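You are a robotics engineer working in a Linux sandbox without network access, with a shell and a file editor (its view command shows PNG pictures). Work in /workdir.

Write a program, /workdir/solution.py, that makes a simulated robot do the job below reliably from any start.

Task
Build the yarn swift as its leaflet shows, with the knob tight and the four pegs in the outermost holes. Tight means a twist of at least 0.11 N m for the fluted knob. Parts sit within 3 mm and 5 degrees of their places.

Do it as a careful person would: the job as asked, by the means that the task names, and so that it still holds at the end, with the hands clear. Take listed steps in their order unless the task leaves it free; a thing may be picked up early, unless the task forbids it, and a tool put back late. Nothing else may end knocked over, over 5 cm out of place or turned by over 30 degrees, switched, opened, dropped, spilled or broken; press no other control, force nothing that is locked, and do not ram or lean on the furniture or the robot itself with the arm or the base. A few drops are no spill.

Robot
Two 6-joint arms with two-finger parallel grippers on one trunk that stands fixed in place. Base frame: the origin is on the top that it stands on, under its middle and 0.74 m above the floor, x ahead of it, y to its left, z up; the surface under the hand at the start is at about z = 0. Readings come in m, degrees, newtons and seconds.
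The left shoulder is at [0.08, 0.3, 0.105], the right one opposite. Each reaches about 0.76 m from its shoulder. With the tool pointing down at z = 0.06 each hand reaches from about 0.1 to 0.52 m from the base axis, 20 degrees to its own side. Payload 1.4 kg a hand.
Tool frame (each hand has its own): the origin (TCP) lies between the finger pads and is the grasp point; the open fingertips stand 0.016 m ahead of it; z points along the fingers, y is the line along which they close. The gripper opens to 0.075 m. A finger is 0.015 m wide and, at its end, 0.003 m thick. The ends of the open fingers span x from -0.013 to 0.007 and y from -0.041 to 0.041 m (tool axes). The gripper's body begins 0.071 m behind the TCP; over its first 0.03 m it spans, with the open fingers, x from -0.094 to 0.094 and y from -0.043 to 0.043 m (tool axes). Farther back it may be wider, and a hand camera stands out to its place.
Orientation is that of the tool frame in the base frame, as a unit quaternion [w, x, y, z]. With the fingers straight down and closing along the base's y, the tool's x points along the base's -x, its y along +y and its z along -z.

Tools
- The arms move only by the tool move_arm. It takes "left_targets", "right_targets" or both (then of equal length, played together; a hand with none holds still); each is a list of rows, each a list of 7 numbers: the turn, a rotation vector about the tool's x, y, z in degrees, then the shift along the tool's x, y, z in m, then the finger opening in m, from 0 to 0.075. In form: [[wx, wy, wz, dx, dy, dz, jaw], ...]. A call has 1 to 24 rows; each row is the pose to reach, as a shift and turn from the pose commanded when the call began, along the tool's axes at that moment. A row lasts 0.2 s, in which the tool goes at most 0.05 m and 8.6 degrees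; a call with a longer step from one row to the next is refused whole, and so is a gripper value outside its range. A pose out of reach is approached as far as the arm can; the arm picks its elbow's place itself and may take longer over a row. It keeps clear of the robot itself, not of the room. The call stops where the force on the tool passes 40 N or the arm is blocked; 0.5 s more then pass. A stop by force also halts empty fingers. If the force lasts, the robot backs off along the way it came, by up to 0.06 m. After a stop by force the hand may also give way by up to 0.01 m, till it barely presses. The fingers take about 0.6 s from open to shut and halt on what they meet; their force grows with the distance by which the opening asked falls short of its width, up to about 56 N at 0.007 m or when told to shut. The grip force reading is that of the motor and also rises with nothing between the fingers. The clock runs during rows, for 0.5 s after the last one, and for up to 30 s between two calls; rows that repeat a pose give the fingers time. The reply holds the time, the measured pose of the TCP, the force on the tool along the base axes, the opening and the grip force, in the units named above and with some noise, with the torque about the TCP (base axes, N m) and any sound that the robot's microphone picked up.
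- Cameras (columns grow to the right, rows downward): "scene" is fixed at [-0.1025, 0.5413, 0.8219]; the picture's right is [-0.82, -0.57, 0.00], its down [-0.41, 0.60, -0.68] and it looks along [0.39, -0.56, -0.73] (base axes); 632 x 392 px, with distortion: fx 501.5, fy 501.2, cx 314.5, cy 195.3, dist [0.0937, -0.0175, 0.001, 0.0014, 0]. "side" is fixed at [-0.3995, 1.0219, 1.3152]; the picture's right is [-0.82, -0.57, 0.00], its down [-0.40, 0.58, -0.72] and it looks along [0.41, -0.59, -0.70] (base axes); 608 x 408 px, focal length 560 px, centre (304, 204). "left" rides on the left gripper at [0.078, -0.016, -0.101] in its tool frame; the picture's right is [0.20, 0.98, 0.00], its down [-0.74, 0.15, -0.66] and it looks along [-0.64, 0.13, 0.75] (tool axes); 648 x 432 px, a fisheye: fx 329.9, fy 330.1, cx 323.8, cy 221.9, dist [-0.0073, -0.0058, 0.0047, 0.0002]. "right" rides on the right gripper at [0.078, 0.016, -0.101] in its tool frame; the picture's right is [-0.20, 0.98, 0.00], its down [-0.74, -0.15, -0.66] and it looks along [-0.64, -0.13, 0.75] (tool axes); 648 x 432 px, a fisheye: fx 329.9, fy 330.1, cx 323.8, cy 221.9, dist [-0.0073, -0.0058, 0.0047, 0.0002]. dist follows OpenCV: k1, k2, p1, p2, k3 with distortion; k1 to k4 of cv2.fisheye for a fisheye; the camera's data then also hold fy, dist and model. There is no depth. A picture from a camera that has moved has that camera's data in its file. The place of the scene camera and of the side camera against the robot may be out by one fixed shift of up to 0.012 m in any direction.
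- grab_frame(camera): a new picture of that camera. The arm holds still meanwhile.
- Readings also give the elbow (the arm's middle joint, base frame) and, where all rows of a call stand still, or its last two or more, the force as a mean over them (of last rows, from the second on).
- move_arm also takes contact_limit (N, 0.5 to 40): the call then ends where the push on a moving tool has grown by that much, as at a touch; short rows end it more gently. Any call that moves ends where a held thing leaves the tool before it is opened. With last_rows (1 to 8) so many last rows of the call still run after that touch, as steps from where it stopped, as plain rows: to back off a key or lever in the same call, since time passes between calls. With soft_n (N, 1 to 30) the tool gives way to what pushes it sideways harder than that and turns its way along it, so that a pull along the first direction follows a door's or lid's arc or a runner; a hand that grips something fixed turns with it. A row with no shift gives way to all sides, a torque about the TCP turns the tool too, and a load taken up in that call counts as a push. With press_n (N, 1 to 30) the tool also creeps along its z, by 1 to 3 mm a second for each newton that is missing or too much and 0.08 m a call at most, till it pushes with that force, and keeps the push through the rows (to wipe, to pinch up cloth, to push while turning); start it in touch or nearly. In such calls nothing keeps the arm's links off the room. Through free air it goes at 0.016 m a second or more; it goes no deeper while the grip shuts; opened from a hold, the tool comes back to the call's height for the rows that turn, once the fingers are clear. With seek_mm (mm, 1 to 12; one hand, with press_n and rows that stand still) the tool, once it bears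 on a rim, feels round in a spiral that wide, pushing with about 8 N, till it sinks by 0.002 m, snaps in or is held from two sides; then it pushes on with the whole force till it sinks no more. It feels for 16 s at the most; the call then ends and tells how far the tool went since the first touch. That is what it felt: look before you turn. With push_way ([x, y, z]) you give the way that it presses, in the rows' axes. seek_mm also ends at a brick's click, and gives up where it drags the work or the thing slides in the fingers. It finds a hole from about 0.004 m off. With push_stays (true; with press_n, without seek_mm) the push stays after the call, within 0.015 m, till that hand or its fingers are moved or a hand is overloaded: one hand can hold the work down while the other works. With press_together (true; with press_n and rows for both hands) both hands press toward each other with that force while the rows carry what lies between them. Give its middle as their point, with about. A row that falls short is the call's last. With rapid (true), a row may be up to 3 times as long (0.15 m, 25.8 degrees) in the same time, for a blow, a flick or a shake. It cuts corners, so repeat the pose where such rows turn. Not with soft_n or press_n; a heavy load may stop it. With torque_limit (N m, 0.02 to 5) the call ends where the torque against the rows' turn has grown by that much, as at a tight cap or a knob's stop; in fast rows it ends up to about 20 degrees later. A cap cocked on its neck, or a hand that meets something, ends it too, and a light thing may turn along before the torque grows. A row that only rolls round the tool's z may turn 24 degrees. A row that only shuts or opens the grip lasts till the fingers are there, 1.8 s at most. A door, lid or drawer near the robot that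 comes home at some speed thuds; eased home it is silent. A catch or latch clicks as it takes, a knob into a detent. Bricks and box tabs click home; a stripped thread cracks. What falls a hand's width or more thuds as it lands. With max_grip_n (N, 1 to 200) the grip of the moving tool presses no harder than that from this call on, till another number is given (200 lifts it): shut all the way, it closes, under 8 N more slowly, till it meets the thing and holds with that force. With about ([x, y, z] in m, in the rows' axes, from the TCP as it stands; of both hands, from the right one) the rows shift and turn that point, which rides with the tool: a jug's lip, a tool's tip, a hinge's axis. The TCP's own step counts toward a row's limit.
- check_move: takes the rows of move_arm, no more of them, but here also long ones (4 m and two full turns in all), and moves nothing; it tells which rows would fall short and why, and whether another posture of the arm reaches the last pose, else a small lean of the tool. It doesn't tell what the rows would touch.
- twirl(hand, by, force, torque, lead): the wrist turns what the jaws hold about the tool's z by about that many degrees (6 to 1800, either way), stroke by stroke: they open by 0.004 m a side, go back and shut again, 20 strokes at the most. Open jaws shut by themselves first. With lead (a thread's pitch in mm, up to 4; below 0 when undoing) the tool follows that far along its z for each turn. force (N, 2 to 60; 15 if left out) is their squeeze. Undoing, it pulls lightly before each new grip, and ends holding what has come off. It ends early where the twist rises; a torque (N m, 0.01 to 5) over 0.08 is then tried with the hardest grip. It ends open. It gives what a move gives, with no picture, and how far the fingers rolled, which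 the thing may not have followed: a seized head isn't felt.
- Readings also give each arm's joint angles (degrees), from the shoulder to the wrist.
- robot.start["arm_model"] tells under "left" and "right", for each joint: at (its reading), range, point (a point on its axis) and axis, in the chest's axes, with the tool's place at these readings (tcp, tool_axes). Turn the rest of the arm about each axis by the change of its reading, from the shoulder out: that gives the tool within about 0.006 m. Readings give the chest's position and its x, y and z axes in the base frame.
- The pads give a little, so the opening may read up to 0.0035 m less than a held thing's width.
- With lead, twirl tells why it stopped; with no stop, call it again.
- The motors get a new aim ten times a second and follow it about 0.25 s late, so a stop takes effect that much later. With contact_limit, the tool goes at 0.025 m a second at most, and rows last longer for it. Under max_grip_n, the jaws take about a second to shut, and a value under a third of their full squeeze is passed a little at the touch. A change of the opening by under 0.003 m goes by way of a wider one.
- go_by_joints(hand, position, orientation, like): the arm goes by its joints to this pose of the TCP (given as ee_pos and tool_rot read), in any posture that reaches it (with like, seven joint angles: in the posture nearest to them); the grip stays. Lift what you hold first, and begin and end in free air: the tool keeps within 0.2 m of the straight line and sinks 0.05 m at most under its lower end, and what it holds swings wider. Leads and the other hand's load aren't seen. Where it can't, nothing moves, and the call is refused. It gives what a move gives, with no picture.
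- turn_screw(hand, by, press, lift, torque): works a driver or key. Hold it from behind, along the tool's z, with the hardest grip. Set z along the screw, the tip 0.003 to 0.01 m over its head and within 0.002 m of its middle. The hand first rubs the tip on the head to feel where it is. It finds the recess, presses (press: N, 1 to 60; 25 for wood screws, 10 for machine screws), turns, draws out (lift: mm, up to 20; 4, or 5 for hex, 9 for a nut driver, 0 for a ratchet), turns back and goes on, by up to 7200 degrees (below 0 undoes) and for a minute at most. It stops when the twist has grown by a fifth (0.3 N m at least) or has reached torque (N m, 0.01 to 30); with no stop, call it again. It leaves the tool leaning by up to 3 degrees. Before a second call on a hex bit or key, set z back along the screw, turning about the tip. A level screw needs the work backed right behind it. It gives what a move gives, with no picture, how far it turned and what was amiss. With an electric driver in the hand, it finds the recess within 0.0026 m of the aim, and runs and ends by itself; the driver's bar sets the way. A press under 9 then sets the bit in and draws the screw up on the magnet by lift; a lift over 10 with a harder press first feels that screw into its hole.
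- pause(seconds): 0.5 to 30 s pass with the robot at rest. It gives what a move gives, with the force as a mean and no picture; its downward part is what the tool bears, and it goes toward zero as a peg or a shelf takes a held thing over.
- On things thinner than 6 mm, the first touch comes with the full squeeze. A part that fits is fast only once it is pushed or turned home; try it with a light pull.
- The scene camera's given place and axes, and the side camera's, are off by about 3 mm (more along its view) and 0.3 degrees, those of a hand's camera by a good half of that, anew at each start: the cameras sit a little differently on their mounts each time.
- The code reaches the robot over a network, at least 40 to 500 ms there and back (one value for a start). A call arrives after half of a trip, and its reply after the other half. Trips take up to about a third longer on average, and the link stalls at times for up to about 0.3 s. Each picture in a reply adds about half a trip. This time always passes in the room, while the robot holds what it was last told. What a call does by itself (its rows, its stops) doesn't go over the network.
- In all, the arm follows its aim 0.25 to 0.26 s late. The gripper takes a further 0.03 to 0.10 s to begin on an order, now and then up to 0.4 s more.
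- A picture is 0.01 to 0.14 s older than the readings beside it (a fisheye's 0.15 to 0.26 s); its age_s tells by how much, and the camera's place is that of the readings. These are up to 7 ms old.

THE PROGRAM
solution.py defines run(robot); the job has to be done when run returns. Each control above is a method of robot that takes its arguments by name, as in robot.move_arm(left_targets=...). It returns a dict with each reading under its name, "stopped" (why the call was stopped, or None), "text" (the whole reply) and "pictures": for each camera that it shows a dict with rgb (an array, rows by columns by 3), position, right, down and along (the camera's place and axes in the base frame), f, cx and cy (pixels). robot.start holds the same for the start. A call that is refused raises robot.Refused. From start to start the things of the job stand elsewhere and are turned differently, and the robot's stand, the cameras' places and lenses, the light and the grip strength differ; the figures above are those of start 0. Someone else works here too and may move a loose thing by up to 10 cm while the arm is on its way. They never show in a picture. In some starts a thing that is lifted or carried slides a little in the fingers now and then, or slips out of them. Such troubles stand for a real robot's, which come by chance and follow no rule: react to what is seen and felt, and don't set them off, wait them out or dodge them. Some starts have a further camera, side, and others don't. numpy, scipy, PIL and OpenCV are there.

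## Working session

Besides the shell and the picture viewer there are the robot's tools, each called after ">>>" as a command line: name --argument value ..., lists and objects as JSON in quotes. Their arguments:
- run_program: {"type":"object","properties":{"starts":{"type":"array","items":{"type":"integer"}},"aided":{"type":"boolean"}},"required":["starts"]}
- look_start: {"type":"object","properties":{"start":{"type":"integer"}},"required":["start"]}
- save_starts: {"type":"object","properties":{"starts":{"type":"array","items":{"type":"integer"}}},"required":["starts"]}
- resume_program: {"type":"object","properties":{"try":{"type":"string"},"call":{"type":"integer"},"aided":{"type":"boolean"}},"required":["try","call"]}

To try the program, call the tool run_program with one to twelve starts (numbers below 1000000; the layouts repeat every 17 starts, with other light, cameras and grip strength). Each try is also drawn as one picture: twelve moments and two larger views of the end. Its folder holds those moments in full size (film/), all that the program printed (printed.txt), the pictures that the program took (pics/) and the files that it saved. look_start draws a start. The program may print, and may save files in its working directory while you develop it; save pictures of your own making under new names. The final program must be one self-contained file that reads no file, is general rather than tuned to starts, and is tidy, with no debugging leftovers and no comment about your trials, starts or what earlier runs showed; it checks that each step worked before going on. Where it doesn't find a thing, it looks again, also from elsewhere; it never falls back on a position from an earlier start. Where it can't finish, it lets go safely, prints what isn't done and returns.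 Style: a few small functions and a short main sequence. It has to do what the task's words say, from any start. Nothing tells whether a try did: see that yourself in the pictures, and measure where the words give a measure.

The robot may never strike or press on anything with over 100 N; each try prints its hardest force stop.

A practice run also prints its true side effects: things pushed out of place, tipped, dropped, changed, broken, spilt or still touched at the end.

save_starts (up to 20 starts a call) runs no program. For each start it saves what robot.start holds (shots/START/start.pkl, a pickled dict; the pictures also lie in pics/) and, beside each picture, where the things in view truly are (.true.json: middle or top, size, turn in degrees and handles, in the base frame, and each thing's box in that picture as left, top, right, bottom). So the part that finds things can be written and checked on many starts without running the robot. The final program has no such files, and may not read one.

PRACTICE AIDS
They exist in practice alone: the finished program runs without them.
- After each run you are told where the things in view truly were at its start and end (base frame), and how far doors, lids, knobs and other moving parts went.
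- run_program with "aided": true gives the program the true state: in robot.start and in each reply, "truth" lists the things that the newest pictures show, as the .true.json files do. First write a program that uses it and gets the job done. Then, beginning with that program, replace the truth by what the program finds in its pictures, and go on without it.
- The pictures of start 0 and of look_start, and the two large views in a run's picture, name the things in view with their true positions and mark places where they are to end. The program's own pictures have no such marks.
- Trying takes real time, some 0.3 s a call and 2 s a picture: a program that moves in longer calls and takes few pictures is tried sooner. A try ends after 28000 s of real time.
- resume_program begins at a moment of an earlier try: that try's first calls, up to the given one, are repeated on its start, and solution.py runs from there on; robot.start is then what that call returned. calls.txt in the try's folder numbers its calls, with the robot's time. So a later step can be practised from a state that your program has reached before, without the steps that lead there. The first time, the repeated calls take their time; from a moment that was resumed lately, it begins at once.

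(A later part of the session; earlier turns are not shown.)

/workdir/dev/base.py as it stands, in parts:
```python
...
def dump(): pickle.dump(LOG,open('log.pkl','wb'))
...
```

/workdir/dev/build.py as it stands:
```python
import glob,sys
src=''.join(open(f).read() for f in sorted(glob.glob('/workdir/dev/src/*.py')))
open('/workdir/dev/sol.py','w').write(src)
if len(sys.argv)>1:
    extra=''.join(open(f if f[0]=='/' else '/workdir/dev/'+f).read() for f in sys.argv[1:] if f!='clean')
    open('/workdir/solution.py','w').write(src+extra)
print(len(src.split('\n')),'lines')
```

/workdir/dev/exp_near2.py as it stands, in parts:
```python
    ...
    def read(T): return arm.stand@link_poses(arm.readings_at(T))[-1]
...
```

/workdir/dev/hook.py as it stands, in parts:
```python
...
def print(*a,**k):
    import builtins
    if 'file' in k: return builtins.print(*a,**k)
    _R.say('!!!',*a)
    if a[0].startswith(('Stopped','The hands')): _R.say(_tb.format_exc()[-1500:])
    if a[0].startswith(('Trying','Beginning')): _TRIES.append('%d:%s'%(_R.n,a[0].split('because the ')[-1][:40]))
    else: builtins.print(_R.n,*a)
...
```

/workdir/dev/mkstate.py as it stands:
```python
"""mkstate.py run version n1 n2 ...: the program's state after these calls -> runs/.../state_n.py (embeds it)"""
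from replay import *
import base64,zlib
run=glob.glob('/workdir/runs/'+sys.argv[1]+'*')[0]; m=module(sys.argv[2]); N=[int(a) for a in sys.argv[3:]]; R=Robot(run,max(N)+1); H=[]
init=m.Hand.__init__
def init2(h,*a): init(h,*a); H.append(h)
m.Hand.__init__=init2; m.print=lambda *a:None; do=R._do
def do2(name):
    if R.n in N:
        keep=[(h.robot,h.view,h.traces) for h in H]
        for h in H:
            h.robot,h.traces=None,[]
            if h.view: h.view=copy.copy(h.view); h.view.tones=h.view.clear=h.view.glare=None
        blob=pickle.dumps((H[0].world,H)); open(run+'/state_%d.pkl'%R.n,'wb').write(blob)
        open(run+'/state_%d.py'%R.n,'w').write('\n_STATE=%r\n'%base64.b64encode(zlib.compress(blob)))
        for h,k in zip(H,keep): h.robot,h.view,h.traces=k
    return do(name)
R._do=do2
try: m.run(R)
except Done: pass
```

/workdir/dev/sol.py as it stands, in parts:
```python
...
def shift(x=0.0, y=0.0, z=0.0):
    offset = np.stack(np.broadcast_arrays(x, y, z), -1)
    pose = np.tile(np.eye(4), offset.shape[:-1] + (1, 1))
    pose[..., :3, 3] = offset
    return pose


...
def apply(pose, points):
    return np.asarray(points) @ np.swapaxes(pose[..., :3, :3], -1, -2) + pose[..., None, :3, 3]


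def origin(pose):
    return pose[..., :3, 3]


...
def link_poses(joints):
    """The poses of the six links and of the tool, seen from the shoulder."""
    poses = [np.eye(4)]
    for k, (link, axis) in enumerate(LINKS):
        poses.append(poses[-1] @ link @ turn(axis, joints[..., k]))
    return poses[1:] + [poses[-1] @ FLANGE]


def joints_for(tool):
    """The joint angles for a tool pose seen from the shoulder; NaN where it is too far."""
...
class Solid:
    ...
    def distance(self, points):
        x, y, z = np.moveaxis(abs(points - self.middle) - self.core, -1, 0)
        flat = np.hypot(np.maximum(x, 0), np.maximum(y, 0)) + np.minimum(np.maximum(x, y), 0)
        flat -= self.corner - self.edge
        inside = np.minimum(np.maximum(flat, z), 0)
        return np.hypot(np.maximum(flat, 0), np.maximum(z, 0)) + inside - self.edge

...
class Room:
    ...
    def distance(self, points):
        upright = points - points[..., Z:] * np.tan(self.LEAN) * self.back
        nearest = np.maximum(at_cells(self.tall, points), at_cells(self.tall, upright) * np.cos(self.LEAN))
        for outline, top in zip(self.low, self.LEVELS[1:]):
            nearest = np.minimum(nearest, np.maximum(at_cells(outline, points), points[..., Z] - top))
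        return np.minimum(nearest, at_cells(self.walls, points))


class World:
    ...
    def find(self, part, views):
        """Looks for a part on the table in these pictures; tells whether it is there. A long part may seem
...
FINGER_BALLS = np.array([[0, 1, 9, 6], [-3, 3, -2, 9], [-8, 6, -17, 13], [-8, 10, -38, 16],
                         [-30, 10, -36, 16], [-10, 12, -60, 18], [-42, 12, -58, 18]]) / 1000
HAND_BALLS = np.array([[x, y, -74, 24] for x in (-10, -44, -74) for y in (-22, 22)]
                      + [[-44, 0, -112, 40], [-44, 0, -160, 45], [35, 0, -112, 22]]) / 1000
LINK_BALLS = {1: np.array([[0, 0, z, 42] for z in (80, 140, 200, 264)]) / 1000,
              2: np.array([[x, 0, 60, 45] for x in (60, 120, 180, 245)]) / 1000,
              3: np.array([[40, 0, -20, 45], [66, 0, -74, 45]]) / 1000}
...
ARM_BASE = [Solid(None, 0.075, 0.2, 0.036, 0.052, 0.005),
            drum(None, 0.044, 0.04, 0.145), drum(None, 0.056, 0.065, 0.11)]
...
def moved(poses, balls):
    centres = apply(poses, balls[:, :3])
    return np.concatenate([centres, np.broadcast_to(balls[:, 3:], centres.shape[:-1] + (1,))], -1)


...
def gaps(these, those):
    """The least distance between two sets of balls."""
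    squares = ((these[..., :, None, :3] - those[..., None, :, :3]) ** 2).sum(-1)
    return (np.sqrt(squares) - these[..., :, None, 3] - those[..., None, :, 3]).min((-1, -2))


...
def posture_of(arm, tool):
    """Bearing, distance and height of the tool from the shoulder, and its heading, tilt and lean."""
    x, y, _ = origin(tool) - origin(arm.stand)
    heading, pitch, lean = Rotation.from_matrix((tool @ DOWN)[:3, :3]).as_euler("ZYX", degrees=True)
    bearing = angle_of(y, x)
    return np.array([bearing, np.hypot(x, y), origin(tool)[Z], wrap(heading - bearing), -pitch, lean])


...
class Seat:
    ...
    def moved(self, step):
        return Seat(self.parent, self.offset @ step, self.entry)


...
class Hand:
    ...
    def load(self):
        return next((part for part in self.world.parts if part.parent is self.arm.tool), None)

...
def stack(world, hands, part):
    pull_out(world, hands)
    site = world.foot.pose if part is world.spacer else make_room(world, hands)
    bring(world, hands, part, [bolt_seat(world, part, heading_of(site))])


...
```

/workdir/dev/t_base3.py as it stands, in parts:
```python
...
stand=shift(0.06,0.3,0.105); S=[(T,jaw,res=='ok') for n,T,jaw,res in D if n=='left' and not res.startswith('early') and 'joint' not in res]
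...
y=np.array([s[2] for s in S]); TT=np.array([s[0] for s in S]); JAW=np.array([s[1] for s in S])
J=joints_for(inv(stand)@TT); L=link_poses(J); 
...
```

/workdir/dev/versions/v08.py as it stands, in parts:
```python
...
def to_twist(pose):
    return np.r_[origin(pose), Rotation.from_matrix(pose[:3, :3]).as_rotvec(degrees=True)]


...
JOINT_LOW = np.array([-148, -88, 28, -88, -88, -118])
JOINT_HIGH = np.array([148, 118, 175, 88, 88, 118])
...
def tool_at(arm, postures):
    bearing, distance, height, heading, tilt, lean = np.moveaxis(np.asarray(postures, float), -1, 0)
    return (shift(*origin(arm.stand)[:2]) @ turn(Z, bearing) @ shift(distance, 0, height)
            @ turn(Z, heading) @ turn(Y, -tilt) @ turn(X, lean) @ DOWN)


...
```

```bash
cd /workdir/dev; awk '$1>=26 && $1<=36' ../runs/036_start90/trace.txt | cut -c1-260; cat t_base3.py; cat hook.py | sed -n 1,80p
```

```text
 26    38 r survey 7 tcp [230.8 -300.3 209.4] lag [0.2 0.0 -0.2 0.4 -0.2 0.4] miss [0.8 -0.3 -0.6] w 0.0 
 28    40 r survey 9 tcp [231.4 -300.6 211.0] lag [0.2 -0.2 0.3 0.0 -0.0 0.0] miss [1.4 -0.6 1.0] w 0.0 
 28    40   FIND foot True 12 [0.91] [259.8 -29.7 -0.0]
 28    40   FIND lower arm True 12 [0.95] [139.7 238.7 0.0]
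 28    40   FIND upper arm True 12 [0.92] [489.0 -242.9 -0.1]
 28    40   FIND block True 12 [0.98] [179.6 120.4 0.1]
 28    40   FIND spacer True 12 [0.98] [416.1 -92.7 -0.0]
 28    40   FIND washer True 12 [0.87] [484.2 -122.6 -0.0]
 28    40   FIND knob True 12 [0.96] [365.7 -224.0 -0.0]
 28    40 === DRAG lower arm [139.6 238.8 0.0] by [32.0 -29.8 0.0 -0.0 0.0 -2.4]
 29    56 r drag>travel>park 11 tcp [174.6 -496.1 201.9] lag [-0.3 0.3 0.2 -0.7 -0.1 0.1] miss [-0.4 3.1 2.0] w 0.0 
 30    59 l drag>drag>travel 9 tcp [182.3 280.6 71.6] lag [-0.2 0.4 0.7 -0.6 0.3 -0.3] miss [0.1 -0.5 3.5] w 60.2 
 31    59   LOOK drag>drag low95/85 blo100/40 peg93/40 lower arm err [0.7 1.9 -0.0] tilt 0.1/0 yaw -0.3
 32    61 l drag>drag>settle 5 tcp [184.4 279.5 46.9] lag [0.3 -0.0 0.9 -0.5 0.2 0.0] miss [2.0 -1.6 3.8] w 60.2 left hand out of reach, approached as far as the arm can left hand out of reach, approached as far as the arm can: row 5 (row 5: the arm would meet
 33    62 l drag>drag 3 tcp [184.4 279.5 46.9] lag [-0.0 0.0 0.0 -0.0 0.0 -0.0] miss [-0.0 -0.0 0.0] w 60.2 
 34    63 l drag>drag>set_jaw 3 tcp [184.3 279.5 46.9] lag [0.0 0.0 -0.0 -0.0 -0.0 0.0] miss [-0.1 -0.0 0.0] w 60.2 
 35    65 l drag>drag>rise 6 tcp [183.1 280.7 96.0] lag [-0.3 -0.1 -0.2 -0.2 -0.1 -0.1] miss [-1.2 1.1 -0.9] w 60.2 
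 35    65 !!! Beginning the step anew, because the left arm was stopped (left hand out of reach, approached as far as the arm can).
 35    65 === DRAG lower arm [139.7 238.9 -0.0] by [32.0 -29.8 0.0 0.0 -0.0 -2.4]
 36    69 l drag>drag>travel 3 tcp [183.0 283.6 67.6] lag [-1.0 -0.0 -0.1 0.3 0.1 -1.1] miss [0.6 2.2 -0.4] w 60.2 
from t_base import *
from scipy.optimize import minimize, differential_evolution
stand=shift(0.06,0.3,0.105); S=[(T,jaw,res=='ok') for n,T,jaw,res in D if n=='left' and not res.startswith('early') and 'joint' not in res]
n0=len(S)
S+=[(T,0.056,'every row' in t) for p,m,T,t in pickle.load(open('/workdir/runs/033_start60/near.pkl','rb')) if 'row 1:' not in t and 'joint' not in t]
y=np.array([s[2] for s in S]); TT=np.array([s[0] for s in S]); JAW=np.array([s[1] for s in S])
J=joints_for(inv(stand)@TT); L=link_poses(J); 
H=np.array([moved(T,np.vstack([(f:=FINGER_BALLS+[0,jaw/2,0,0]),f*[1,-1,1,1],HAND_BALLS])) for T,jaw,_ in S])
L0=inv(stand@L[0]); L1=inv(stand@L[1])
def box(C,hx,hy,z0,z1):
    d=np.stack([abs(C[...,0])-hx,abs(C[...,1])-hy,abs(C[...,2]-(z0+z1)/2)-(z1-z0)/2],-1); return norm(np.maximum(d,0),axis=-1)+np.minimum(d.max(-1),0)
def cyl(C,r,z0,z1):
    d=np.stack([norm(C[...,:2],axis=-1)-r,abs(C[...,2]-(z0+z1)/2)-(z1-z0)/2],-1); return norm(np.maximum(d,0),axis=-1)+np.minimum(d.max(-1),0)
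names='hx hy z0 z1 | rc zc | bx bz br | cx cy cz cr | finger body tip | uax uar'
def gap(p,full=False):
    p=p/1000; cam=moved(TT,np.array([[p[9],p[10],p[11],p[12]]])); B=np.concatenate([H,cam],1); R=B[...,3].copy(); R[:,:14]+=p[13]; R[:,14:23]+=p[14]; R[:,[0,1,7,8]]+=p[15]
    C=B[...,:3]-[0.06,0.3,0]; C0=apply(L0,B[...,:3]); C1=apply(L1,B[...,:3])
    g=np.stack([box(C,*p[:4]),cyl(C,p[4],p[2],p[5]),norm(C0-[p[6],0,p[7]],axis=-1)-p[8],norm(C1-np.stack([0*C1[...,2]+p[16],0*C1[...,2],C1[...,2].clip(0.03,0.26)],-1),axis=-1)-p[17]],-1)-R[...,None]
    return g if full else g.min((1,2))
def loss(p):
    g=gap(p)/0.002; return np.logaddexp(0,np.where(y,-g,g)).sum()
p0=np.array([30,95,36,52,45,140,20,0,35,*(1000*origin(lm)),28,0,5,0,0,35.])
r=minimize(loss,p0,method='Powell',options=dict(maxfev=6000,xtol=0.05)); r=minimize(loss,r.x,method='BFGS',options=dict(maxiter=80,eps=0.05))
print(names); print(r.x.round(),r.fun,((gap(r.x)>0)!=y).sum(),len(y)); g=gap(r.x); print('ok min',np.sort(g[y])[:8],'bad max',np.sort(g[~y])[-12:])
G=gap(r.x,True); near=abs(g)<0.006; print(collections.Counter(tuple(int(v) for v in np.unravel_index(x.argmin(),x.shape)) for x in G[near]).most_common(14))


# ================================================================ development hook
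import pickle as _pickle, time as _time, traceback as _tb, inspect as _inspect
_KIND={'swift foot':'foot','thick spacer':'spacer','nylon washer':'washer','lower swift arm':'lower arm','upper swift arm':'upper arm','swift peg':'peg','fluted knob':'knob','peg block':'block'}
_MID={'foot':0.045,'spacer':0.011,'washer':0.004,'lower arm':0.01,'upper arm':0.01,'peg':0.0627,'knob':0.013,'block':0.012}
class _Limit(BaseException): pass
class _Rec:
    def __init__(s,robot):
        s.robot,s.start,s.Refused,s.log,s.n,s.last,s.truth=robot,robot.start,robot.Refused,[],0,robot.start,None
        s.f=open('trace.txt','w'); s.t0=_time.time()
    def _do(s,name,kw):
        if s.n>850 or _time.time()-s.t0>3600: raise _Limit('call limit')
        r=getattr(s.robot,name)(**kw); s.n+=1
        s.log.append((name,kw,{k:({c:{a:b for a,b in p.items() if a!='rgb'} for c,p in v.items()} if k=='pictures' else v) for k,v in r.items()}))
        if name=='move_arm': s.last=r
        else: s.truth=r.get('truth')
        return r
    def move_arm(s,**kw): return s._do('move_arm',kw)
    def grab_frame(s,**kw): return s._do('grab_frame',kw)
    def say(s,*a): print('%3d %5.0f'%(s.n,s.last.get('time_s',0)),*a,file=s.f,flush=True)
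_v=lambda x,k=1000,f='%.1f':'['+' '.join(f%(k*a) for a in np.ravel(x))+']'
def _where(): return '>'.join([f.function for f in _inspect.stack(0)[2:9] if f.function in('survey','search','pick','drag','align','slide_down','plug_in','check_seat','recover','turn_knob','park','travel','settle','set_jaw','rise')][::-1])
_send,_look,_run,_pick,_put,_find,_recover=Hand.send,Hand.look,run,pick,put,World.find,recover
def _send2(h,joints,**o):
    r=_send(h,joints,**o); R=h.robot; n=h.arm.name; L=R.last
    extra=[l for l in L['text'].split('\n') if any(w in l for w in ('leant','sound','heard','reach','thud','click','crack'))]
    R.say(n[0],_where(),len(joints),'tcp',_v(origin(h.pose)),'lag',_v(joints[-1]-h.arm.joints,1),'miss',_v(origin(link_poses(h.arm.joints)[-1])-origin(link_poses(joints[-1]-h.bias)[-1])),'w %.1f'%(1000*h.width),*(['tq',_v(L[n+'_wrist_torque'],1,'%.2f')] if 'knob' in _where() else []),r or '',*extra)
    return r
def _errors(h,parts):
    out=[]
    for p in parts:
        c=apply(p.pose,[[0,0,_MID[p.kind]]])[0]; T=[t for t in h.robot.truth or [] if _KIND.get(t['name'])==p.kind]
        if T:
            t=min(T,key=lambda t:norm(c-t['centre'])); out.append('%s err %s tilt %.1f/%s'%(p.kind,_v(c-t['centre']),np.degrees(np.arccos(min(1,p.pose[2,2]))),t.get('tilt'))+(' yaw %.1f'%(wrap(2*(heading_of(p.pose)-t['yaw']))/2) if 'arm' in p.kind else ''))
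    return out
def _look2(h):
    W=h.world; W.debug=None; _look(h); T=h.traces
    sh=' '.join('%s%s%d/%d'%(p.kind[:3],'*' if p is h.load else '',100*share(of_part(T,p)),support(of_part(T,p))[1]) for p in W.parts if of_part(T,p))
    P=[p for p in dict.fromkeys(_FOCUS) if p.rides_on(W.table) and p is not W.table]
    ex=[]
    if h.load:
        ex=[W.debug or '','inhand',_v(origin(h.load.offset))]
        if _SEAT: ex+=['off',_v(origin(h.load.pose)-origin(_SEAT[0].pose))]
    h.robot.say('  LOOK',_where(),sh,*ex,*_errors(h,P))
_FOCUS=[];_SEAT=[];_TRIES=[]
def _pick2(hand,part,grip):
    _FOCUS[:]=[part]; _SEAT[:]=[]
    hand.robot.say('=== PICK',part.kind,hand.arm.name,_v(origin(part.pose)),'posture',_v(posture_of(hand.arm,part.pose@grip),1,'%.2f')); return _pick(hand,part,grip)
def _put2(hand,part,seat):
    _FOCUS[:]=[part,seat.parent]; _SEAT[:]=[seat]
    hand.robot.say('=== PUT',part.kind,hand.arm.name,_v(origin(seat.pose)),'posture',_v(posture_of(hand.arm,seat.pose@inv(part.offset)),1,'%.2f')); return _put(hand,part,seat)
_drag=drag
def drag(world,hands,part,end):
    _FOCUS[:]=[part]; _SEAT[:]=[]; _R.say('=== DRAG',part.kind,_v(origin(part.pose)),'by',_v(to_twist(inv(part.pose)@end)*[1000,1000,1000,1,1,1],1)); return _drag(world,hands,part,end)
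_choose_site=choose_site
def choose_site(W):
    _U[:]=[]; s=_choose_site(W); _R.say('  SITE %.2f/%d'%(min(_U or [0]),len(_U)),_v(origin(s)-origin(W.foot.pose))); return s
_U=[]; _site_unease=site_unease
def site_unease(W,site):
    _U.append(_site_unease(W,site)); return _U[-1]
_try_place,_second_guess=World.try_place,World.second_guess
def _try_place2(W,*a):
    _U.append(_try_place(W,*a)); return _U[-1]
def _second_guess2(W,part,*a):
    before=part.offset; _second_guess(W,part,*a); t=to_twist(inv(before)@part.offset)
    if norm(t)>1e-6: W.debug='GUESS '+_v(t*[1000,1000,1000,1,1,1],1,'%.0f')
World.try_place,World.second_guess=_try_place2,_second_guess2
_turn_knob=turn_knob
def turn_knob(hand,*a):
    world=hand.world; _FOCUS[:]=[world.knob,world.foot,world.lower]; r=_turn_knob(hand,*a); _R.say('  TWIST %.2f knob z %.1f'%(r,1000*origin(world.knob.offset)[2])); return r
def _find2(W,part,views):
    _U[:]=[]; r=_find(W,part,views); _R.say('  FIND',part.kind,r,len(views),_v(_U,1,'%.2f'),_v(origin(part.pose))); return r
Hand.send,Hand.look,pick,put,World.find=_send2,_look2,_pick2,_put2,_find2
def print(*a,**k):
    import builtins
    if 'file' in k: return builtins.print(*a,**k)
    _R.say('!!!',*a)
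    if a[0].startswith(('Stopped','The hands')): _R.say(_tb.format_exc()[-1500:])
    if a[0].startswith(('Trying','Beginning')): _TRIES.append('%d:%s'%(_R.n,a[0].split('because the ')[-1][:40]))
```

```bash
cd /workdir/runs/036_start90; ls; ls film; sed -n 28,37p calls.txt | cut -c1-300
```

```text
calls.txt
film
film.png
log.pkl
pics
printed.txt
solution.py
trace.txt
00_0s.png
01_6s.png
02_13s.png
03_26s.png
04_31s.png
05_38s.png
06_56s.png
07_62s.png
08_69s.png
09_80s.png
10_87s.png
11_87s.png
28 40.3 s move_arm
29 56.3 s move_arm
30 58.7 s move_arm
31 58.8 s grab_frame
32 60.6 s move_arm
33 61.8 s move_arm
34 63.0 s move_arm
35 64.9 s move_arm
36 69.1 s move_arm
37 69.2 s grab_frame
```

```bash
cd /workdir/dev; cat t_base.py | head -30; cat > t_b90.py <<'E'
exec(open('t_base3.py').read().split("names=")[0])
import pickle
log=pickle.load(open('/workdir/runs/036_start90/log.pkl','rb'))
log=log if isinstance(log,list) else log['log']
for i in (31,37,43):
  for k in range(i-2,i+1):
    name,kw,r=log[k]
    if name=='move_arm' and 'reach' in r['text']:
        j=np.array(r['left_joint angles']); print(k+1,j,[l for l in r['text'].split('\n') if 'reach' in l])
        T=np.eye(4); T[:3,3]=r['left_ee_pos']; w,x,y_,z=r['left_tool_rot']; T[:3,:3]=Rotation.from_quat([x,y_,z,w]).as_matrix()
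        print(T.round(3)); 
        B=moved(T,np.vstack([(f:=FINGER_BALLS+[0,0.03,0,0]),f*[1,-1,1,1],HAND_BALLS,[*origin(lm),0.028]]))
        for s in ARM_BASE: 
            g=s.distance(B[:,:3]-[0.06,0.3,0])-B[:,3]; print(g.argmin(),g.min().round(4),B[g.argmin()].round(3))
        Lk=link_poses(joints_for(inv(stand)@T)); LK=moved(stand@Lk[1],LINK_BALLS[1]); print('hand vs upper arm',[gaps(B[k:k+1],LK).round(3) for k in range(len(B))])
E
python t_b90.py
```

```text
from sol import *
import pickle,re,collections
np.set_printoptions(precision=3,suppress=True,linewidth=200)
out,lc,rc,lm,rm=pickle.load(open('/workdir/runs/029_start5/base.pkl','rb'))
D=[]; C=collections.Counter()
for name,T,jaw,text in out:
    last=3 if name=='left' else 4
    if 'every row' in text: res='ok'
    else:
        m=re.search(r'\(row (\d+): ([^;]*); short by ([\d.]+) m and ([\d.]+)',text)
        res=('early ' if int(m.group(1))<last else '')+m.group(2) if m else text[:60]
    C[name,res]+=1; D.append((name,T,jaw,res))
if __name__=='__main__':
  for k,v in C.items(): print(k,v)
  stand={'left':shift(0.06,0.3,0.105),'right':shift(0.06,-0.3,0.105)}
  for name in ('left','right'):
    rows=[]
    for n,T,jaw,res in D:
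        if n!=name or res.startswith('early') or 'joint' in res: continue
        f=FINGER_BALLS+[0,jaw/2,0,0]; hand=moved(T,np.vstack([f,f*[1,-1,1,1],HAND_BALLS,[*origin(lm if n=='left' else rm),0.028]]))
        c=hand[:,:3]-[0.06,0.3,0]; g=np.min([s.distance(c)-hand[:,3] for s in ARM_BASE])
        own=gaps(hand[-1:],moved(stand[n]@link_poses(joints_for(inv(stand[n])@T))[1],LINK_BALLS[1])[:3])
        rows.append((min(g,own),res=='ok',np.hypot(*(origin(T)[:2]-[0.06,0.3]))))
    rows=np.array(rows)
    for lo in np.arange(-0.07,0.03,0.01):
        s=(rows[:,0]>=lo)&(rows[:,0]<lo+0.01); print(name,'gap %.2f'%lo,s.sum(),rows[s,1].sum())
    for lo in np.arange(0.06,0.14,0.01):
        s=(rows[:,2]>=lo)&(rows[:,2]<lo+0.01); print(name,'r %.2f'%lo,s.sum(),rows[s,1].sum())Traceback (most recent call last):
  File "/workdir/dev/t_b90.py", line 4, in <module>
    log=log if isinstance(log,list) else log['log']
                                         ~~~^^^^^^^
TypeError: tuple indices must be integers or slices, not str
```

View /workdir/runs/036_start90/film/07_62s.png

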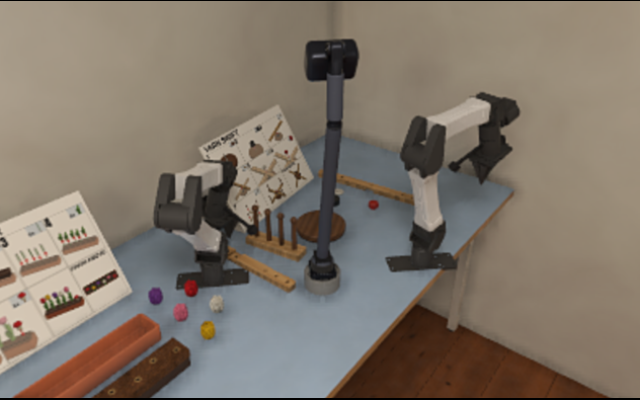

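```bash
cd /workdir/dev; sed -i 's/^log=log if.*/log=[x for x in log if isinstance(x,list)][0]/' t_b90.py; python t_b90.py
```

```text
32 [ 13.8 -35.8   0.  146.2  62.3 106.4  56.8] ["left hand out of reach, approached as far as the arm can: row 5 (row 5: the arm would meet the robot's body; short by 0.003 m and 0.0 degrees)"]
[[-0.69  -0.699  0.187  0.183]
 [-0.657  0.714  0.244  0.282]
 [-0.304  0.046 -0.952  0.045]
 [ 0.     0.     0.     1.   ]]
23 0.0419 [0.121 0.196 0.117 0.028]
5 0.027 [0.149 0.304 0.107 0.018]
5 0.015 [0.149 0.304 0.107 0.018]
hand vs upper arm [np.float64(0.136), np.float64(0.124), np.float64(0.109), np.float64(0.088), np.float64(0.099), np.float64(0.071), np.float64(0.089), np.float64(0.175), np.float64(0.167), np.float64(0.157), np.float64(0.146), np.float64(0.154), np.float64(0.136), np.float64(0.149), np.float64(0.108), np.float64(0.072), np.float64(0.122), np.float64(0.089), np.float64(0.138), np.float64(0.109), np.float64(0.078), np.float64(0.071), np.float64(0.067), np.float64(0.081)]
38 [ 12.3 -36.1   0.  145.6  63.3 106.5  56. ] ["left hand out of reach, approached as far as the arm can: row 2 (row 2: the arm would meet the robot's body; short by 0.007 m and 0.0 degrees)"]
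[[-0.683 -0.708  0.179  0.182]
 [-0.665  0.704  0.251  0.286]
 [-0.303  0.052 -0.951  0.048]
 [ 0.     0.     0.     1.   ]]
23 0.0446 [0.122 0.199 0.12  0.028]
5 0.0262 [0.148 0.307 0.11  0.018]
5 0.0142 [0.148 0.307 0.11  0.018]
hand vs upper arm [np.float64(0.133), np.float64(0.121), np.float64(0.106), np.float64(0.085), np.float64(0.097), np.float64(0.069), np.float64(0.088), np.float64(0.172), np.float64(0.164), np.float64(0.155), np.float64(0.143), np.float64(0.152), np.float64(0.134), np.float64(0.147), np.float64(0.105), np.float64(0.07), np.float64(0.12), np.float64(0.088), np.float64(0.137), np.float64(0.108), np.float64(0.077), np.float64(0.072), np.float64(0.065), np.float64(0.077)]
44 [ 12.9 -36.3   0.  144.4  65.2 106.5  56.1] ["left hand out of reach, approached as far as the arm can: row 2 (row 2: the arm would meet the robot's body; short by 0.013 m and 0.0 degrees)"]
[[-0.691 -0.702  0.175  0.179]
 [-0.657  0.71   0.252  0.285]
 [-0.301  0.059 -0.952  0.054]
 [ 0.     0.     0.     1.   ]]
23 0.0495 [0.119 0.198 0.126 0.028]
5 0.0245 [0.146 0.307 0.116 0.018]
5 0.0132 [0.146 0.307 0.116 0.018]
hand vs upper arm [np.float64(0.127), np.float64(0.116), np.float64(0.101), np.float64(0.081), np.float64(0.093), np.float64(0.065), np.float64(0.084), np.float64(0.167), np.float64(0.159), np.float64(0.15), np.float64(0.14), np.float64(0.148), np.float64(0.131), np.float64(0.144), np.float64(0.103), np.float64(0.066), np.float64(0.118), np.float64(0.085), np.float64(0.135), np.float64(0.106), np.float64(0.076), np.float64(0.073), np.float64(0.063), np.float64(0.075)]
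```

```bash
cd /workdir/dev; cat > t_b91.py <<'E'
exec(open('t_base3.py').read().split("names=")[0])
cam=moved(TT,np.array([[*origin(lm),0.028]])); B=np.concatenate([H,cam],1); C=B[...,:3]-[0.06,0.3,0]; R=B[...,3]
G=np.stack([s.distance(C)-R for s in ARM_BASE],-1); g=G.min((1,2))
LK=moved(stand@L[1],LINK_BALLS[1])[:,:3]; own=gaps(cam,LK); g=np.minimum(g,own)
print(len(y),n0)
for lo in np.arange(-0.012,0.04,0.003):
    s=(g>=lo)&(g<lo+0.003); print('%.3f'%lo,s.sum(),y[s].sum())
class A: pass
a=A(); a.stand=stand
for i in np.flatnonzero(~y&(g>0.004)): print(i,'%.3f'%g[i],'own %.3f'%own[i],np.unravel_index(G[i].argmin(),G[i].shape),posture_of(a,TT[i]).round(3),JAW[i],J[i].round())
E
python t_b91.py | sed 's/np.int64//g'
```

```text
1340 1063
-0.012 83 29
-0.009 69 25
-0.006 80 31
-0.003 65 36
-0.000 55 42
0.003 56 52
0.006 44 44
0.009 56 56
0.012 46 46
0.015 41 41
0.018 44 44
0.021 28 28
0.024 27 27
0.027 23 23
0.030 28 28
0.033 18 18
0.036 15 15
0.039 7 7
374 0.004 own 0.060 ((0), (0)) [-51.462   0.086   0.045 116.818 -35.617  22.595] 0.0 [  7.   1. 145.  74. -15. -46.]
911 0.006 own 0.009 ((23), (1)) [  6.528   0.083   0.02  -38.305 -17.279 -21.755] 0.07 [  5.  -0. 140.  67.  -8.  35.]
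```

```bash
cd /workdir/dev; cat > exp_near3.py <<'E'

def _experiment(W,H):
    import pickle
    h=H[0]; arm=h.arm; robot=h.robot.robot; out=[]; rng=np.random.default_rng(1)
    here=arm.stand@link_poses(h.command)[-1]
    while len(out)<900:
        p=rng.uniform([-40,0.09,0.015,-120,-20,-20],[20,0.17,0.13,120,35,20]); jaw=rng.uniform(0.03,0.075)
        T=tool_at(arm,p); far=tool_at(arm,p+[0,0.07,0.01,0,0,0])
        J=joints_for(inv(arm.stand)@np.array([T,far]))
        if np.isnan(J).any() or (J<JOINT_LOW+2).any() or (J>JOINT_HIGH-2).any(): continue
        f=FINGER_BALLS+[0,jaw/2,0,0]; B=moved(T,np.vstack([f,f*[1,-1,1,1],HAND_BALLS,[*origin(arm.mount),0.028]]))
        g=min((s.distance(B[:,:3]-[*origin(arm.stand)[:2],0])-B[:,3]).min() for s in ARM_BASE)
        if not 0<g<0.03: continue
        rows=[[*np.roll(to_twist(inv(here)@t),3).tolist(),jaw] for t in (far,T)]
        try: text=robot.check_move(left_targets=rows)['text']
        except robot.Refused as e: text='REFUSED '+str(e)
        out.append((p,g,T,jaw,text))
    pickle.dump(out,open('near.pkl','wb')); print(str(len(out)))
E
export OMP_NUM_THREADS=1 OPENBLAS_NUM_THREADS=1; time python mkstate.py 036_start90 versions/v08.py 31 2>&1 | tail -3; python build.py hook.py resume.py /workdir/runs/036_start90/state_31.py exp_near3.py; cat resume.py
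```

```text
1975 lines

def _restore(robot):
    import pickle,base64,zlib,io
    class U(pickle.Unpickler):
        def find_class(s,mod,name): return globals()[name] if mod=='sol' else super().find_class(mod,name)
    W,H=U(io.BytesIO(zlib.decompress(base64.b64decode(_STATE)))).load()
    for h in H: h.robot=robot
    for p in W.parts: p.become(p.kind)
    return W,H
def _run(robot): _experiment(*_restore(robot))
real	0m12.607s
user	0m12.266s
sys	0m0.272s
```

>>> resume_program --try "runs/036_start90" --call 31 --aided true

```text
start 90: the program ran to its end; ended at 161 s after 900 calls; force stops 0; side effects: none; picture: runs/037_start90/film.png
truly, at the start (base frame, m): swift foot middle [0.261, -0.03, 0.045], turned -18.0 degrees; thick spacer middle [0.415, -0.093, 0.011], turned 52.0 degrees; nylon washer middle [0.483, -0.123, 0.004], turned 105.0 degrees; lower swift arm middle [0.139, 0.237, 0.01], turned 45.0 degrees; upper swift arm middle [0.488, -0.244, 0.01], turned 51.0 degrees; swift peg middle [0.138, 0.065, 0.072], turned -36.0 degrees; swift peg middle [0.165, 0.101, 0.072], turned -36.0 degrees; swift peg middle [0.192, 0.137, 0.072], turned -36.0 degrees; swift peg middle [0.218, 0.173, 0.072], turned -36.0 degrees; fluted knob middle [0.365, -0.225, 0.013], turned 35.0 degrees; leaflet middle [0.492, 0.157, 0.133], turned -38.0 degrees; peg block middle [0.178, 0.119, 0.012], turned -36.0 degrees; tulip bloom middle [0.0, 0.354, 0.02], turned -45.0 degrees; tulip bloom middle [-0.018, 0.442, 0.02], turned -45.0 degrees; tulip bloom middle [-0.071, 0.283, 0.02], turned -45.0 degrees; tulip bloom middle [-0.088, 0.371, 0.02], turned -45.0 degrees
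truly, at the end (base frame, m): swift foot middle [0.261, -0.03, 0.045], turned -18.0 degrees; thick spacer middle [0.415, -0.093, 0.011], turned 52.0 degrees; nylon washer middle [0.483, -0.123, 0.004], turned 105.0 degrees; lower swift arm middle [0.139, 0.237, 0.01], turned 45.0 degrees; upper swift arm middle [0.488, -0.244, 0.01], turned 51.0 degrees; swift peg middle [0.138, 0.065, 0.072], turned -36.0 degrees; swift peg middle [0.165, 0.101, 0.072], turned -36.0 degrees; swift peg middle [0.192, 0.137, 0.072], turned -36.0 degrees; swift peg middle [0.218, 0.173, 0.072], turned -36.0 degrees; fluted knob middle [0.365, -0.225, 0.013], turned 35.0 degrees; peg block middle [0.178, 0.119, 0.012], turned -36.0 degrees; tulip bloom middle [0.0, 0.354, 0.02], turned -45.0 degrees; tulip bloom middle [-0.071, 0.283, 0.02], turned -45.0 degrees; tulip bloom middle [-0.018, 0.442, 0.02], turned -45.0 degrees; tulip bloom middle [-0.088, 0.371, 0.02], turned -45.0 degrees; leaflet middle [0.492, 0.157, 0.133], turned -38.0 degrees
0 900
0 retries 0 calls 0 sim 59 real 364
```

```bash
cd /workdir/dev; cat > t_b92.py <<'E'
from sol import *
import pickle,re,collections
np.set_printoptions(precision=3,suppress=True,linewidth=200)
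D=pickle.load(open('/workdir/runs/037_start90/near.pkl','rb'))
C=collections.Counter(('ok' if 'every row' in t else re.sub(r'short by.*','',t[t.find('(row'):])[:70]) for p,g,T,jaw,t in D); print(C.most_common(8))
D=[d for d in D if 'row 1:' not in d[4]]
g=np.array([d[1] for d in D]); y=np.array(['every row' in d[4] for d in D]); P=np.array([d[0] for d in D]); JAW=np.array([d[3] for d in D])
for lo in np.arange(0,0.03,0.003):
    s=(g>=lo)&(g<lo+0.003); print('%.3f'%lo,s.sum(),y[s].sum())
J=joints_for(inv(shift(0.06,0.3,0.105))@np.array([d[2] for d in D]))
for i in sorted(np.flatnonzero(~y&(g>0.006)),key=lambda i:-g[i])[:40]: print('%.3f'%g[i],P[i],'%.3f'%JAW[i],J[i].round())
E
python t_b92.py
```

```text
[('ok', 490), ("(row 1: the arm would meet the robot's body; ", 247), ("(row 2: the arm would meet the robot's body; ", 146), ('(row 1: joint 6 at its end (1 is at the shoulder); ', 17)]
0.000 58 21
0.003 58 24
0.006 54 31
0.009 75 52
0.012 56 43
0.015 54 50
0.018 83 76
0.021 63 62
0.024 77 74
0.027 58 57
0.029 [ -0.745   0.092   0.102  -3.59  -13.089  -0.68 ] 0.047 [ -2. -18. 129.  83.  -0.   3.]
0.026 [-31.424   0.091   0.084  -2.971 -10.873  -1.337] 0.065 [-31. -20. 133.  78.  -1.   3.]
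0.024 [  8.101   0.095   0.099 -24.759  -5.884  13.188] 0.049 [-16. -27. 133.  79.  13.   1.]
0.024 [  2.123   0.093   0.086  16.032 -14.732 -17.797] 0.045 [ 26. -15. 133.  79. -16.   8.]
0.021 [ 11.045   0.093   0.079 -20.286 -12.753   2.925] 0.035 [ -1. -18. 134.  77.   5.   8.]
0.021 [  8.036   0.111   0.083 -11.835  -9.448   5.161] 0.036 [ -1. -17. 131.  75.   6.   2.]
0.020 [ 15.038   0.093   0.076  -9.759 -16.571   5.653] 0.068 [  5. -13. 133.  77.   6.  -0.]
0.019 [-19.631   0.126   0.041  72.175  13.619  -1.769] 0.040 [-17. -36. 147.  63.  12. -69.]
0.019 [-22.264   0.106   0.074  58.998  -6.318  -6.491] 0.030 [  5. -30. 140.  72.  -9. -32.]
0.018 [-39.465   0.103   0.092   7.007   1.695 -15.313] 0.072 [-20. -28. 134.  76. -15.  13.]
0.018 [-14.577   0.098   0.109 -54.911  -1.718   5.006] 0.039 [-37. -34. 133.  80.   5.  32.]
0.018 [-12.482   0.109   0.095   3.29    4.832  -6.368] 0.051 [ -4. -32. 134.  74.  -7.   5.]
0.017 [  5.349   0.098   0.079 -17.96  -11.325   6.696] 0.037 [ -9. -18. 134.  75.   7.   4.]
0.017 [ -7.286   0.138   0.031  93.201  17.162 -15.874] 0.035 [-12. -48. 155.  59.  19. -93.]
0.017 [-35.327   0.1     0.079  13.087  -7.237 -16.473] 0.034 [-14. -21. 135.  75. -15.   9.]
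0.016 [-17.388   0.113   0.082  72.916  -0.68   -8.633] 0.030 [  9. -39. 141.  72.  -6. -47.]
0.015 [14.892  0.091  0.087 -2.743 -2.881  9.202] 0.054 [  3. -27. 135.  77.   9.  -9.]
0.015 [10.64   0.116  0.027 54.964 23.669  7.791] 0.038 [ -5. -32. 149.  63.  25. -72.]
0.014 [  4.757   0.1     0.108  79.5   -10.22    5.078] 0.039 [ 33. -25. 131.  85.  -5. -50.]
0.014 [-13.571   0.093   0.091  46.907  -2.873  -4.74 ] 0.038 [  8. -33. 136.  77.  -6. -25.]
0.013 [-24.14    0.113   0.026  57.827  15.787   4.26 ] 0.032 [-28. -34. 150.  61.  16. -62.]
0.013 [-25.817   0.097   0.1    65.149  22.427   4.638] 0.031 [-40. -39. 135.  85.  23. -81.]
0.013 [ -1.302   0.09    0.089 -46.818  -6.414   4.21 ] 0.038 [-25. -30. 136.  78.   6.  23.]
0.013 [  8.874   0.109   0.066  62.847 -11.269 -10.03 ] 0.048 [ 43. -27. 142.  70. -14. -29.]
0.013 [-27.511   0.098   0.106 -11.756  13.526   3.368] 0.064 [-33. -44. 135.  75.   2.   6.]
0.013 [-32.19    0.112   0.067 104.839   0.191   2.324] 0.030 [-10. -35. 142.  76.   0. -83.]
0.013 [ 3.766  0.11   0.089 51.402 16.575 -9.142] 0.034 [ 12. -50. 141.  70.   4. -41.]
0.012 [  7.699   0.126   0.04   70.565  -3.025 -18.684] 0.036 [ 44. -39. 152.  58. -17. -36.]
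0.012 [-30.662   0.104   0.031 104.459  20.671  13.281] 0.033 [ -33.  -19.  143.   76.   15. -112.]
0.012 [ 17.831   0.136   0.054  76.021   2.295 -13.89 ] 0.063 [ 41. -41. 148.  60.  -7. -53.]
0.012 [15.731  0.115  0.028 95.454  2.842  4.86 ] 0.044 [ 32. -29. 148.  65.   4. -79.]
0.012 [-14.283   0.1     0.021  94.604  13.789  19.036] 0.041 [-11. -15. 144.  71.  13. -96.]
0.011 [-19.741   0.094   0.105 -50.406 -10.029   6.297] 0.050 [-48. -27. 132.  82.  10.  22.]
0.011 [-33.761   0.117   0.078  77.232  15.397 -10.71 ] 0.038 [-30. -49. 144.  71.  11. -70.]
0.011 [-13.521   0.097   0.109   5.657  17.617  -9.644] 0.065 [  4. -47. 136.  76. -13.  11.]
0.011 [ -1.843   0.097   0.069 -34.315 -15.475   7.626] 0.074 [-25. -16. 137.  74.  10.  11.]
0.011 [-34.811   0.104   0.017  94.24    9.933   8.066] 0.032 [-27. -28. 150.  66.  10. -88.]
0.011 [14.885  0.106  0.053 77.43  14.422  7.897] 0.035 [ 13. -31. 142.  74.  16. -81.]
0.010 [16.808  0.114  0.076 78.593 13.966 -6.335] 0.037 [ 21. -45. 142.  73.  12. -73.]
0.010 [-29.212   0.094   0.097 -39.817 -14.01   13.967] 0.074 [-62. -22. 134.  80.  16.   7.]
```

```bash
cd /workdir/dev; cat exp_base.py; head -3 ../runs/029_start5/calls.txt; head -3 ../runs/033_start60/calls.txt;  cat ../runs/033_start60/printed.txt | head; awk '$1>=176 && $1<=181' ../runs/023_start60/trace.txt | cut -c1-200
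```

```text
def run(robot):
    import pickle,time
    W=World(robot.start); L,Rr=W.arms; hands={arm: Hand(robot, W, arm) for arm in W.arms}
    left,right=hands.values(); left.partner,right.partner=right,left
    survey(W,hands); right.park(); left.park(); out=[]; rng=np.random.default_rng(0); t0=time.time()
    def ask(h,tools,jaw):
        arm=h.arm; here=arm.stand@link_poses(h.command)[-1]
        rows=[[*np.roll(to_twist(inv(here)@t),3).tolist(),jaw] for t in tools]
        try: return robot.check_move(**{arm.name+'_targets':rows})['text']
        except robot.Refused as e: return 'REFUSED '+str(e)
    def ok(arm,T):
        J=joints_for(inv(arm.stand)@T); return bool(((J>JOINT_LOW)&(J<JOINT_HIGH)).all())
    def low(T,jaw):
        b=moved(T,np.vstack([FINGER_BALLS+[0,jaw/2,0,0],(FINGER_BALLS+[0,jaw/2,0,0])*[1,-1,1,1],HAND_BALLS])); return (b[:,2]-b[:,3]).min()
    n=0
    while n<1500 and time.time()-t0<600:
        p=np.array([rng.uniform(-90,30),rng.uniform(0.06,0.14),rng.uniform(0.015,0.06),rng.uniform(-118,118),rng.uniform(-45,45),rng.uniform(-30,30)]); jaw=rng.choice([0.0,0.05,0.07])
        T=tool_at(L,p); far=tool_at(L,p+[0,0.1,0.03,0,0,0])
        if ok(L,T) and ok(L,far) and low(T,jaw)>-0.01 and (T[:2,2]@(origin(T)-origin(L.stand))[:2])<0.01:
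            n+=1; out.append(('left',T,jaw,ask(left,[tool_at(L,[p[0],0.3,0.15,0,0,0]),far,T],jaw)))
    n=0
    while n<600 and time.time()-t0<900:
        b,r=np.radians(rng.uniform(-90,30)),rng.uniform(0.06,0.14); q=posture_of(Rr,shift(0.06+r*np.cos(b),0.3+r*np.sin(b),0))
        p=np.array([q[0],q[1],rng.uniform(0.015,0.06),rng.uniform(-118,118),rng.uniform(-55,55),rng.uniform(-30,30)]); jaw=rng.choice([0.0,0.05,0.07])
        T=tool_at(Rr,p); far=tool_at(Rr,p+[-12,-0.08,0.03,0,0,0])
        if ok(Rr,T) and ok(Rr,far) and low(T,jaw)>-0.01:
            n+=1; out.append(('right',T,jaw,ask(right,[tool_at(Rr,[0,0.3,0.15,0,0,0]),tool_at(Rr,[55,0.35,0.15,0,0,0]),far,T],jaw)))
    pickle.dump((out,left.command,right.command,L.mount,Rr.mount),open('base.pkl','wb')); print(len(out),time.time()-t0)
1 1.6 s move_arm
2 4.1 s move_arm
3 5.8 s move_arm
1 3.2 s move_arm
2 6.2 s move_arm
3 8.6 s move_arm
0 near.pkl','wb')); print(len(out))
                                            ~~~~~^^^^^^^^^^
  File "solution.py", line 2051, in print
    if a[0].startswith(('Stopped','The hands')): _R.say(_tb.format_exc()[-1500:])
       ^^^^^^^^^^^^^^^
AttributeError: 'int' object has no attribute 'startswith'

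0 retries 0 calls 0 sim 267 real 113
176   264 l pick>travel 12 tcp [224.3 267.5 69.8] lag [-0.7 0.2 0.0 0.3 0.6 -0.6] miss [1.2 0.3 0.5] w 61.9 
177   264   LOOK pick foo21/40 low98/60 upp90/54 blo74/27 spa28/25 was68/25 kno0/40 peg100/27 peg100/31 peg100/34 knob err [93.3 -12.7 -0.6] tilt 0.1/0
177   264   FIND knob True 1 [0.89] [130.4 276.9 -0.0]
177   264 !!! Trying again, because the knob is not where it was.
178   266 l recover>set_jaw 3 tcp [224.2 268.0 69.3] lag [-0.6 0.1 0.1 0.2 0.5 -0.4] miss [1.2 0.3 0.5] w 61.9 
179   267 l recover>rise 3 tcp [222.8 268.3 77.9] lag [-0.0 0.1 -0.4 0.1 0.0 -0.1] miss [-1.4 0.4 -1.5] w 61.9 
179   267 !!! Stopped, because no hand can bring the knob to its place. Not done: the knob, tightening the knob, the pegs.
180   271 l park 9 tcp [145.3 446.3 200.5] lag [0.6 0.2 -0.1 0.0 -0.7 0.9] miss [0.0 -0.6 0.2] w 61.9 
180   271 !!! retries 1 177:knob is not where it was. calls 180 sim 271 real 498
```

```bash
cd /workdir/dev; export OMP_NUM_THREADS=1 OPENBLAS_NUM_THREADS=1; cat > t_b93.py <<'E'
from t_base import *
import sys
from scipy.optimize import minimize, differential_evolution
stand=shift(0.06,0.3,0.105)
S=[(T,jaw,0.0,res=='ok',0) for n,T,jaw,res in D if n=='left' and not res.startswith('early') and 'joint' not in res]
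S+=[(T,0.056,0.062,'every row' in t,1) for p,m,T,t in pickle.load(open('/workdir/runs/033_start60/near.pkl','rb')) if 'row 1:' not in t and 'joint' not in t]
S+=[(T,jaw,0.06,'every row' in t,2) for p,g,T,jaw,t in pickle.load(open('/workdir/runs/037_start90/near.pkl','rb')) if 'row 1:' not in t and 'joint' not in t]
y=np.array([s[3] for s in S]); TT=np.array([s[0] for s in S]); SET=np.array([s[4] for s in S])
J=joints_for(inv(stand)@TT); L=link_poses(J); cam=moved(TT,np.array([[*origin(lm),0.028]]))
def box(C,hx,hy,z0,z1):
    d=np.stack([abs(C[...,0])-hx,abs(C[...,1])-hy,abs(C[...,2]-(z0+z1)/2)-(z1-z0)/2],-1); return norm(np.maximum(d,0),axis=-1)+np.minimum(d.max(-1),0)
def cyl(C,r,z0,z1):
    d=np.stack([norm(C[...,:2],axis=-1)-r,abs(C[...,2]-(z0+z1)/2)-(z1-z0)/2],-1); return norm(np.maximum(d,0),axis=-1)+np.minimum(d.max(-1),0)
own=gaps(cam,moved(stand@L[1],LINK_BALLS[1])[:,:3])
def setup(k):
    global C,R
    H=np.array([moved(s[0],np.vstack([(f:=FINGER_BALLS+[0,s[k]/2,0,0]),f*[1,-1,1,1],HAND_BALLS])) for s in S])
    B=np.concatenate([H,cam],1); C=B[...,:3]-[0.06,0.3,0]; R=B[...,3]
def gap(p):
    p=p/1000; g=np.min([box(C,*p[:4]),cyl(C,p[4],0.04,p[5]),cyl(C,*p[6:9])],0)-R
    return np.minimum(g.min(1),own+p[9])
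def loss(p):
    g=gap(p)/0.003; return np.logaddexp(0,np.where(y,-g,g)).sum()
if __name__=='__main__':
  for k in (1,2):
    setup(k)
    r=minimize(loss,[37,100,36,52,44,145,56,65,110,0],method='Powell',options=dict(maxfev=2500,xtol=0.05)); g=gap(r.x)
    print(k,r.x.round(),r.fun,((g>0)!=y).sum(),len(y),[((g>0)!=y)[SET==s].sum() for s in range(3)])
    print('ok min',np.sort(g[y])[:8],'bad max',np.sort(g[~y])[-12:])
E
time python t_b93.py
```

```text
1 [-73. 100.  36.  52.  44. 141.  59.  77. 114.  13.] 628.2092213891204 241 1976 [np.int64(115), np.int64(22), np.int64(104)]
ok min [-0.021 -0.021 -0.02  -0.02  -0.018 -0.016 -0.016 -0.015] bad max [0.01  0.011 0.011 0.012 0.012 0.013 0.015 0.015 0.016 0.016 0.017 0.018]
2 [ 41.  76.  18.  55.  45. 140.  62.  77. 106.  14.] 340.1508146104706 152 1976 [np.int64(60), np.int64(22), np.int64(70)]
ok min [-0.013 -0.013 -0.012 -0.009 -0.009 -0.007 -0.007 -0.007] bad max [0.006 0.006 0.006 0.006 0.006 0.007 0.008 0.008 0.008 0.008 0.008 0.009]
real	0m7.929s
user	0m7.872s
sys	0m0.052s
```

```bash
cd /workdir/dev; export OMP_NUM_THREADS=1 OPENBLAS_NUM_THREADS=1; cat > t_b94.py <<'E'
from t_b93 import *
import t_b93
setup(2); C,R=t_b93.C,t_b93.R
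L0=inv(stand@L[0]); C0=np.array([apply(l,c+[0.06,0.3,0]) for l,c in zip(L0,C)])
def show(g):
    print(((g>0)!=y).sum(),len(y),[int(((g>0)!=y)[SET==s].sum()) for s in range(3)]); print('ok min',np.sort(g[y])[:8],'bad max',np.sort(g[~y])[-12:])
def gap2(p,full=False):
    p=p/1000; RR=R.copy(); RR[:,[0,1,7,8]]+=p[10]; RR[:,[2,3,4,9,10,11]]+=p[11]; RR[:,[5,6,12,13]]+=p[12];  RR[:,23]+=p[13]
    g=np.stack([box(C,*p[:4]),cyl(C,p[4],0.04,p[5]),norm(C0-[p[6],0,p[7]],axis=-1)-p[8]],-1)-RR[...,None]
    return g if full else np.minimum(g.min((1,2)),own+p[9])
f=lambda p: np.logaddexp(0,np.where(y,-1,1)*gap2(p)/0.002).sum()
r=minimize(f,[41,90,30,55,45,140,20,0,45,14,0,0,0,0],method='Powell',options=dict(maxfev=8000,xtol=0.05)); print(r.x.round(),r.fun); show(gap2(r.x))
G=gap2(r.x,True); near=abs(gap2(r.x))<0.006; print(collections.Counter(tuple(int(v) for v in np.unravel_index(x.argmin(),x.shape)) for x in G[near]).most_common(14))
for name,p in (('v08',[37.5,100,36,52,44,145,56,65,110,0]),('v06',[37.5,110,34,60,55,150,70,30,100,0]),('new',[41,100,30,55,46,145,63,70,110,0])):
    print(name); show(gap(np.array(p)))
E
time python t_b94.py
```

```text
[ 37.  74.  27.  61.  25. 156.  25.  -2.  37.  13.   5.   2.   4.   1.] 260.4646954306014
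109 1976 [47, 13, 49]
ok min [-0.008 -0.006 -0.006 -0.006 -0.006 -0.005 -0.005 -0.005] bad max [0.004 0.005 0.005 0.005 0.005 0.006 0.006 0.007 0.008 0.009 0.01  0.012]
[((23, 2), 100), ((5, 2), 70), ((23, 1), 50), ((15, 2), 41), ((3, 2), 41), ((1, 2), 23), ((14, 2), 21), ((7, 0), 18), ((0, 0), 15), ((8, 2), 14), ((6, 2), 11), ((10, 2), 8), ((8, 0), 7), ((17, 2), 6)]
v08
255 1976 [100, 31, 124]
ok min [-0.019 -0.019 -0.017 -0.016 -0.016 -0.016 -0.015 -0.015] bad max [0.009 0.009 0.009 0.009 0.009 0.009 0.009 0.01  0.01  0.01  0.01  0.013]
v06
389 1976 [141, 61, 187]
ok min [-0.022 -0.022 -0.02  -0.02  -0.019 -0.019 -0.019 -0.019] bad max [-0.002 -0.002 -0.002 -0.001 -0.001 -0.001 -0.001 -0.001 -0.     0.001  0.003  0.003]
new
243 1976 [92, 44, 107]
ok min [-0.019 -0.019 -0.017 -0.017 -0.016 -0.016 -0.016 -0.016] bad max [0.003 0.003 0.003 0.004 0.004 0.004 0.004 0.004 0.005 0.005 0.006 0.007]
real	0m16.703s
user	0m15.154s
sys	0m1.544s
```

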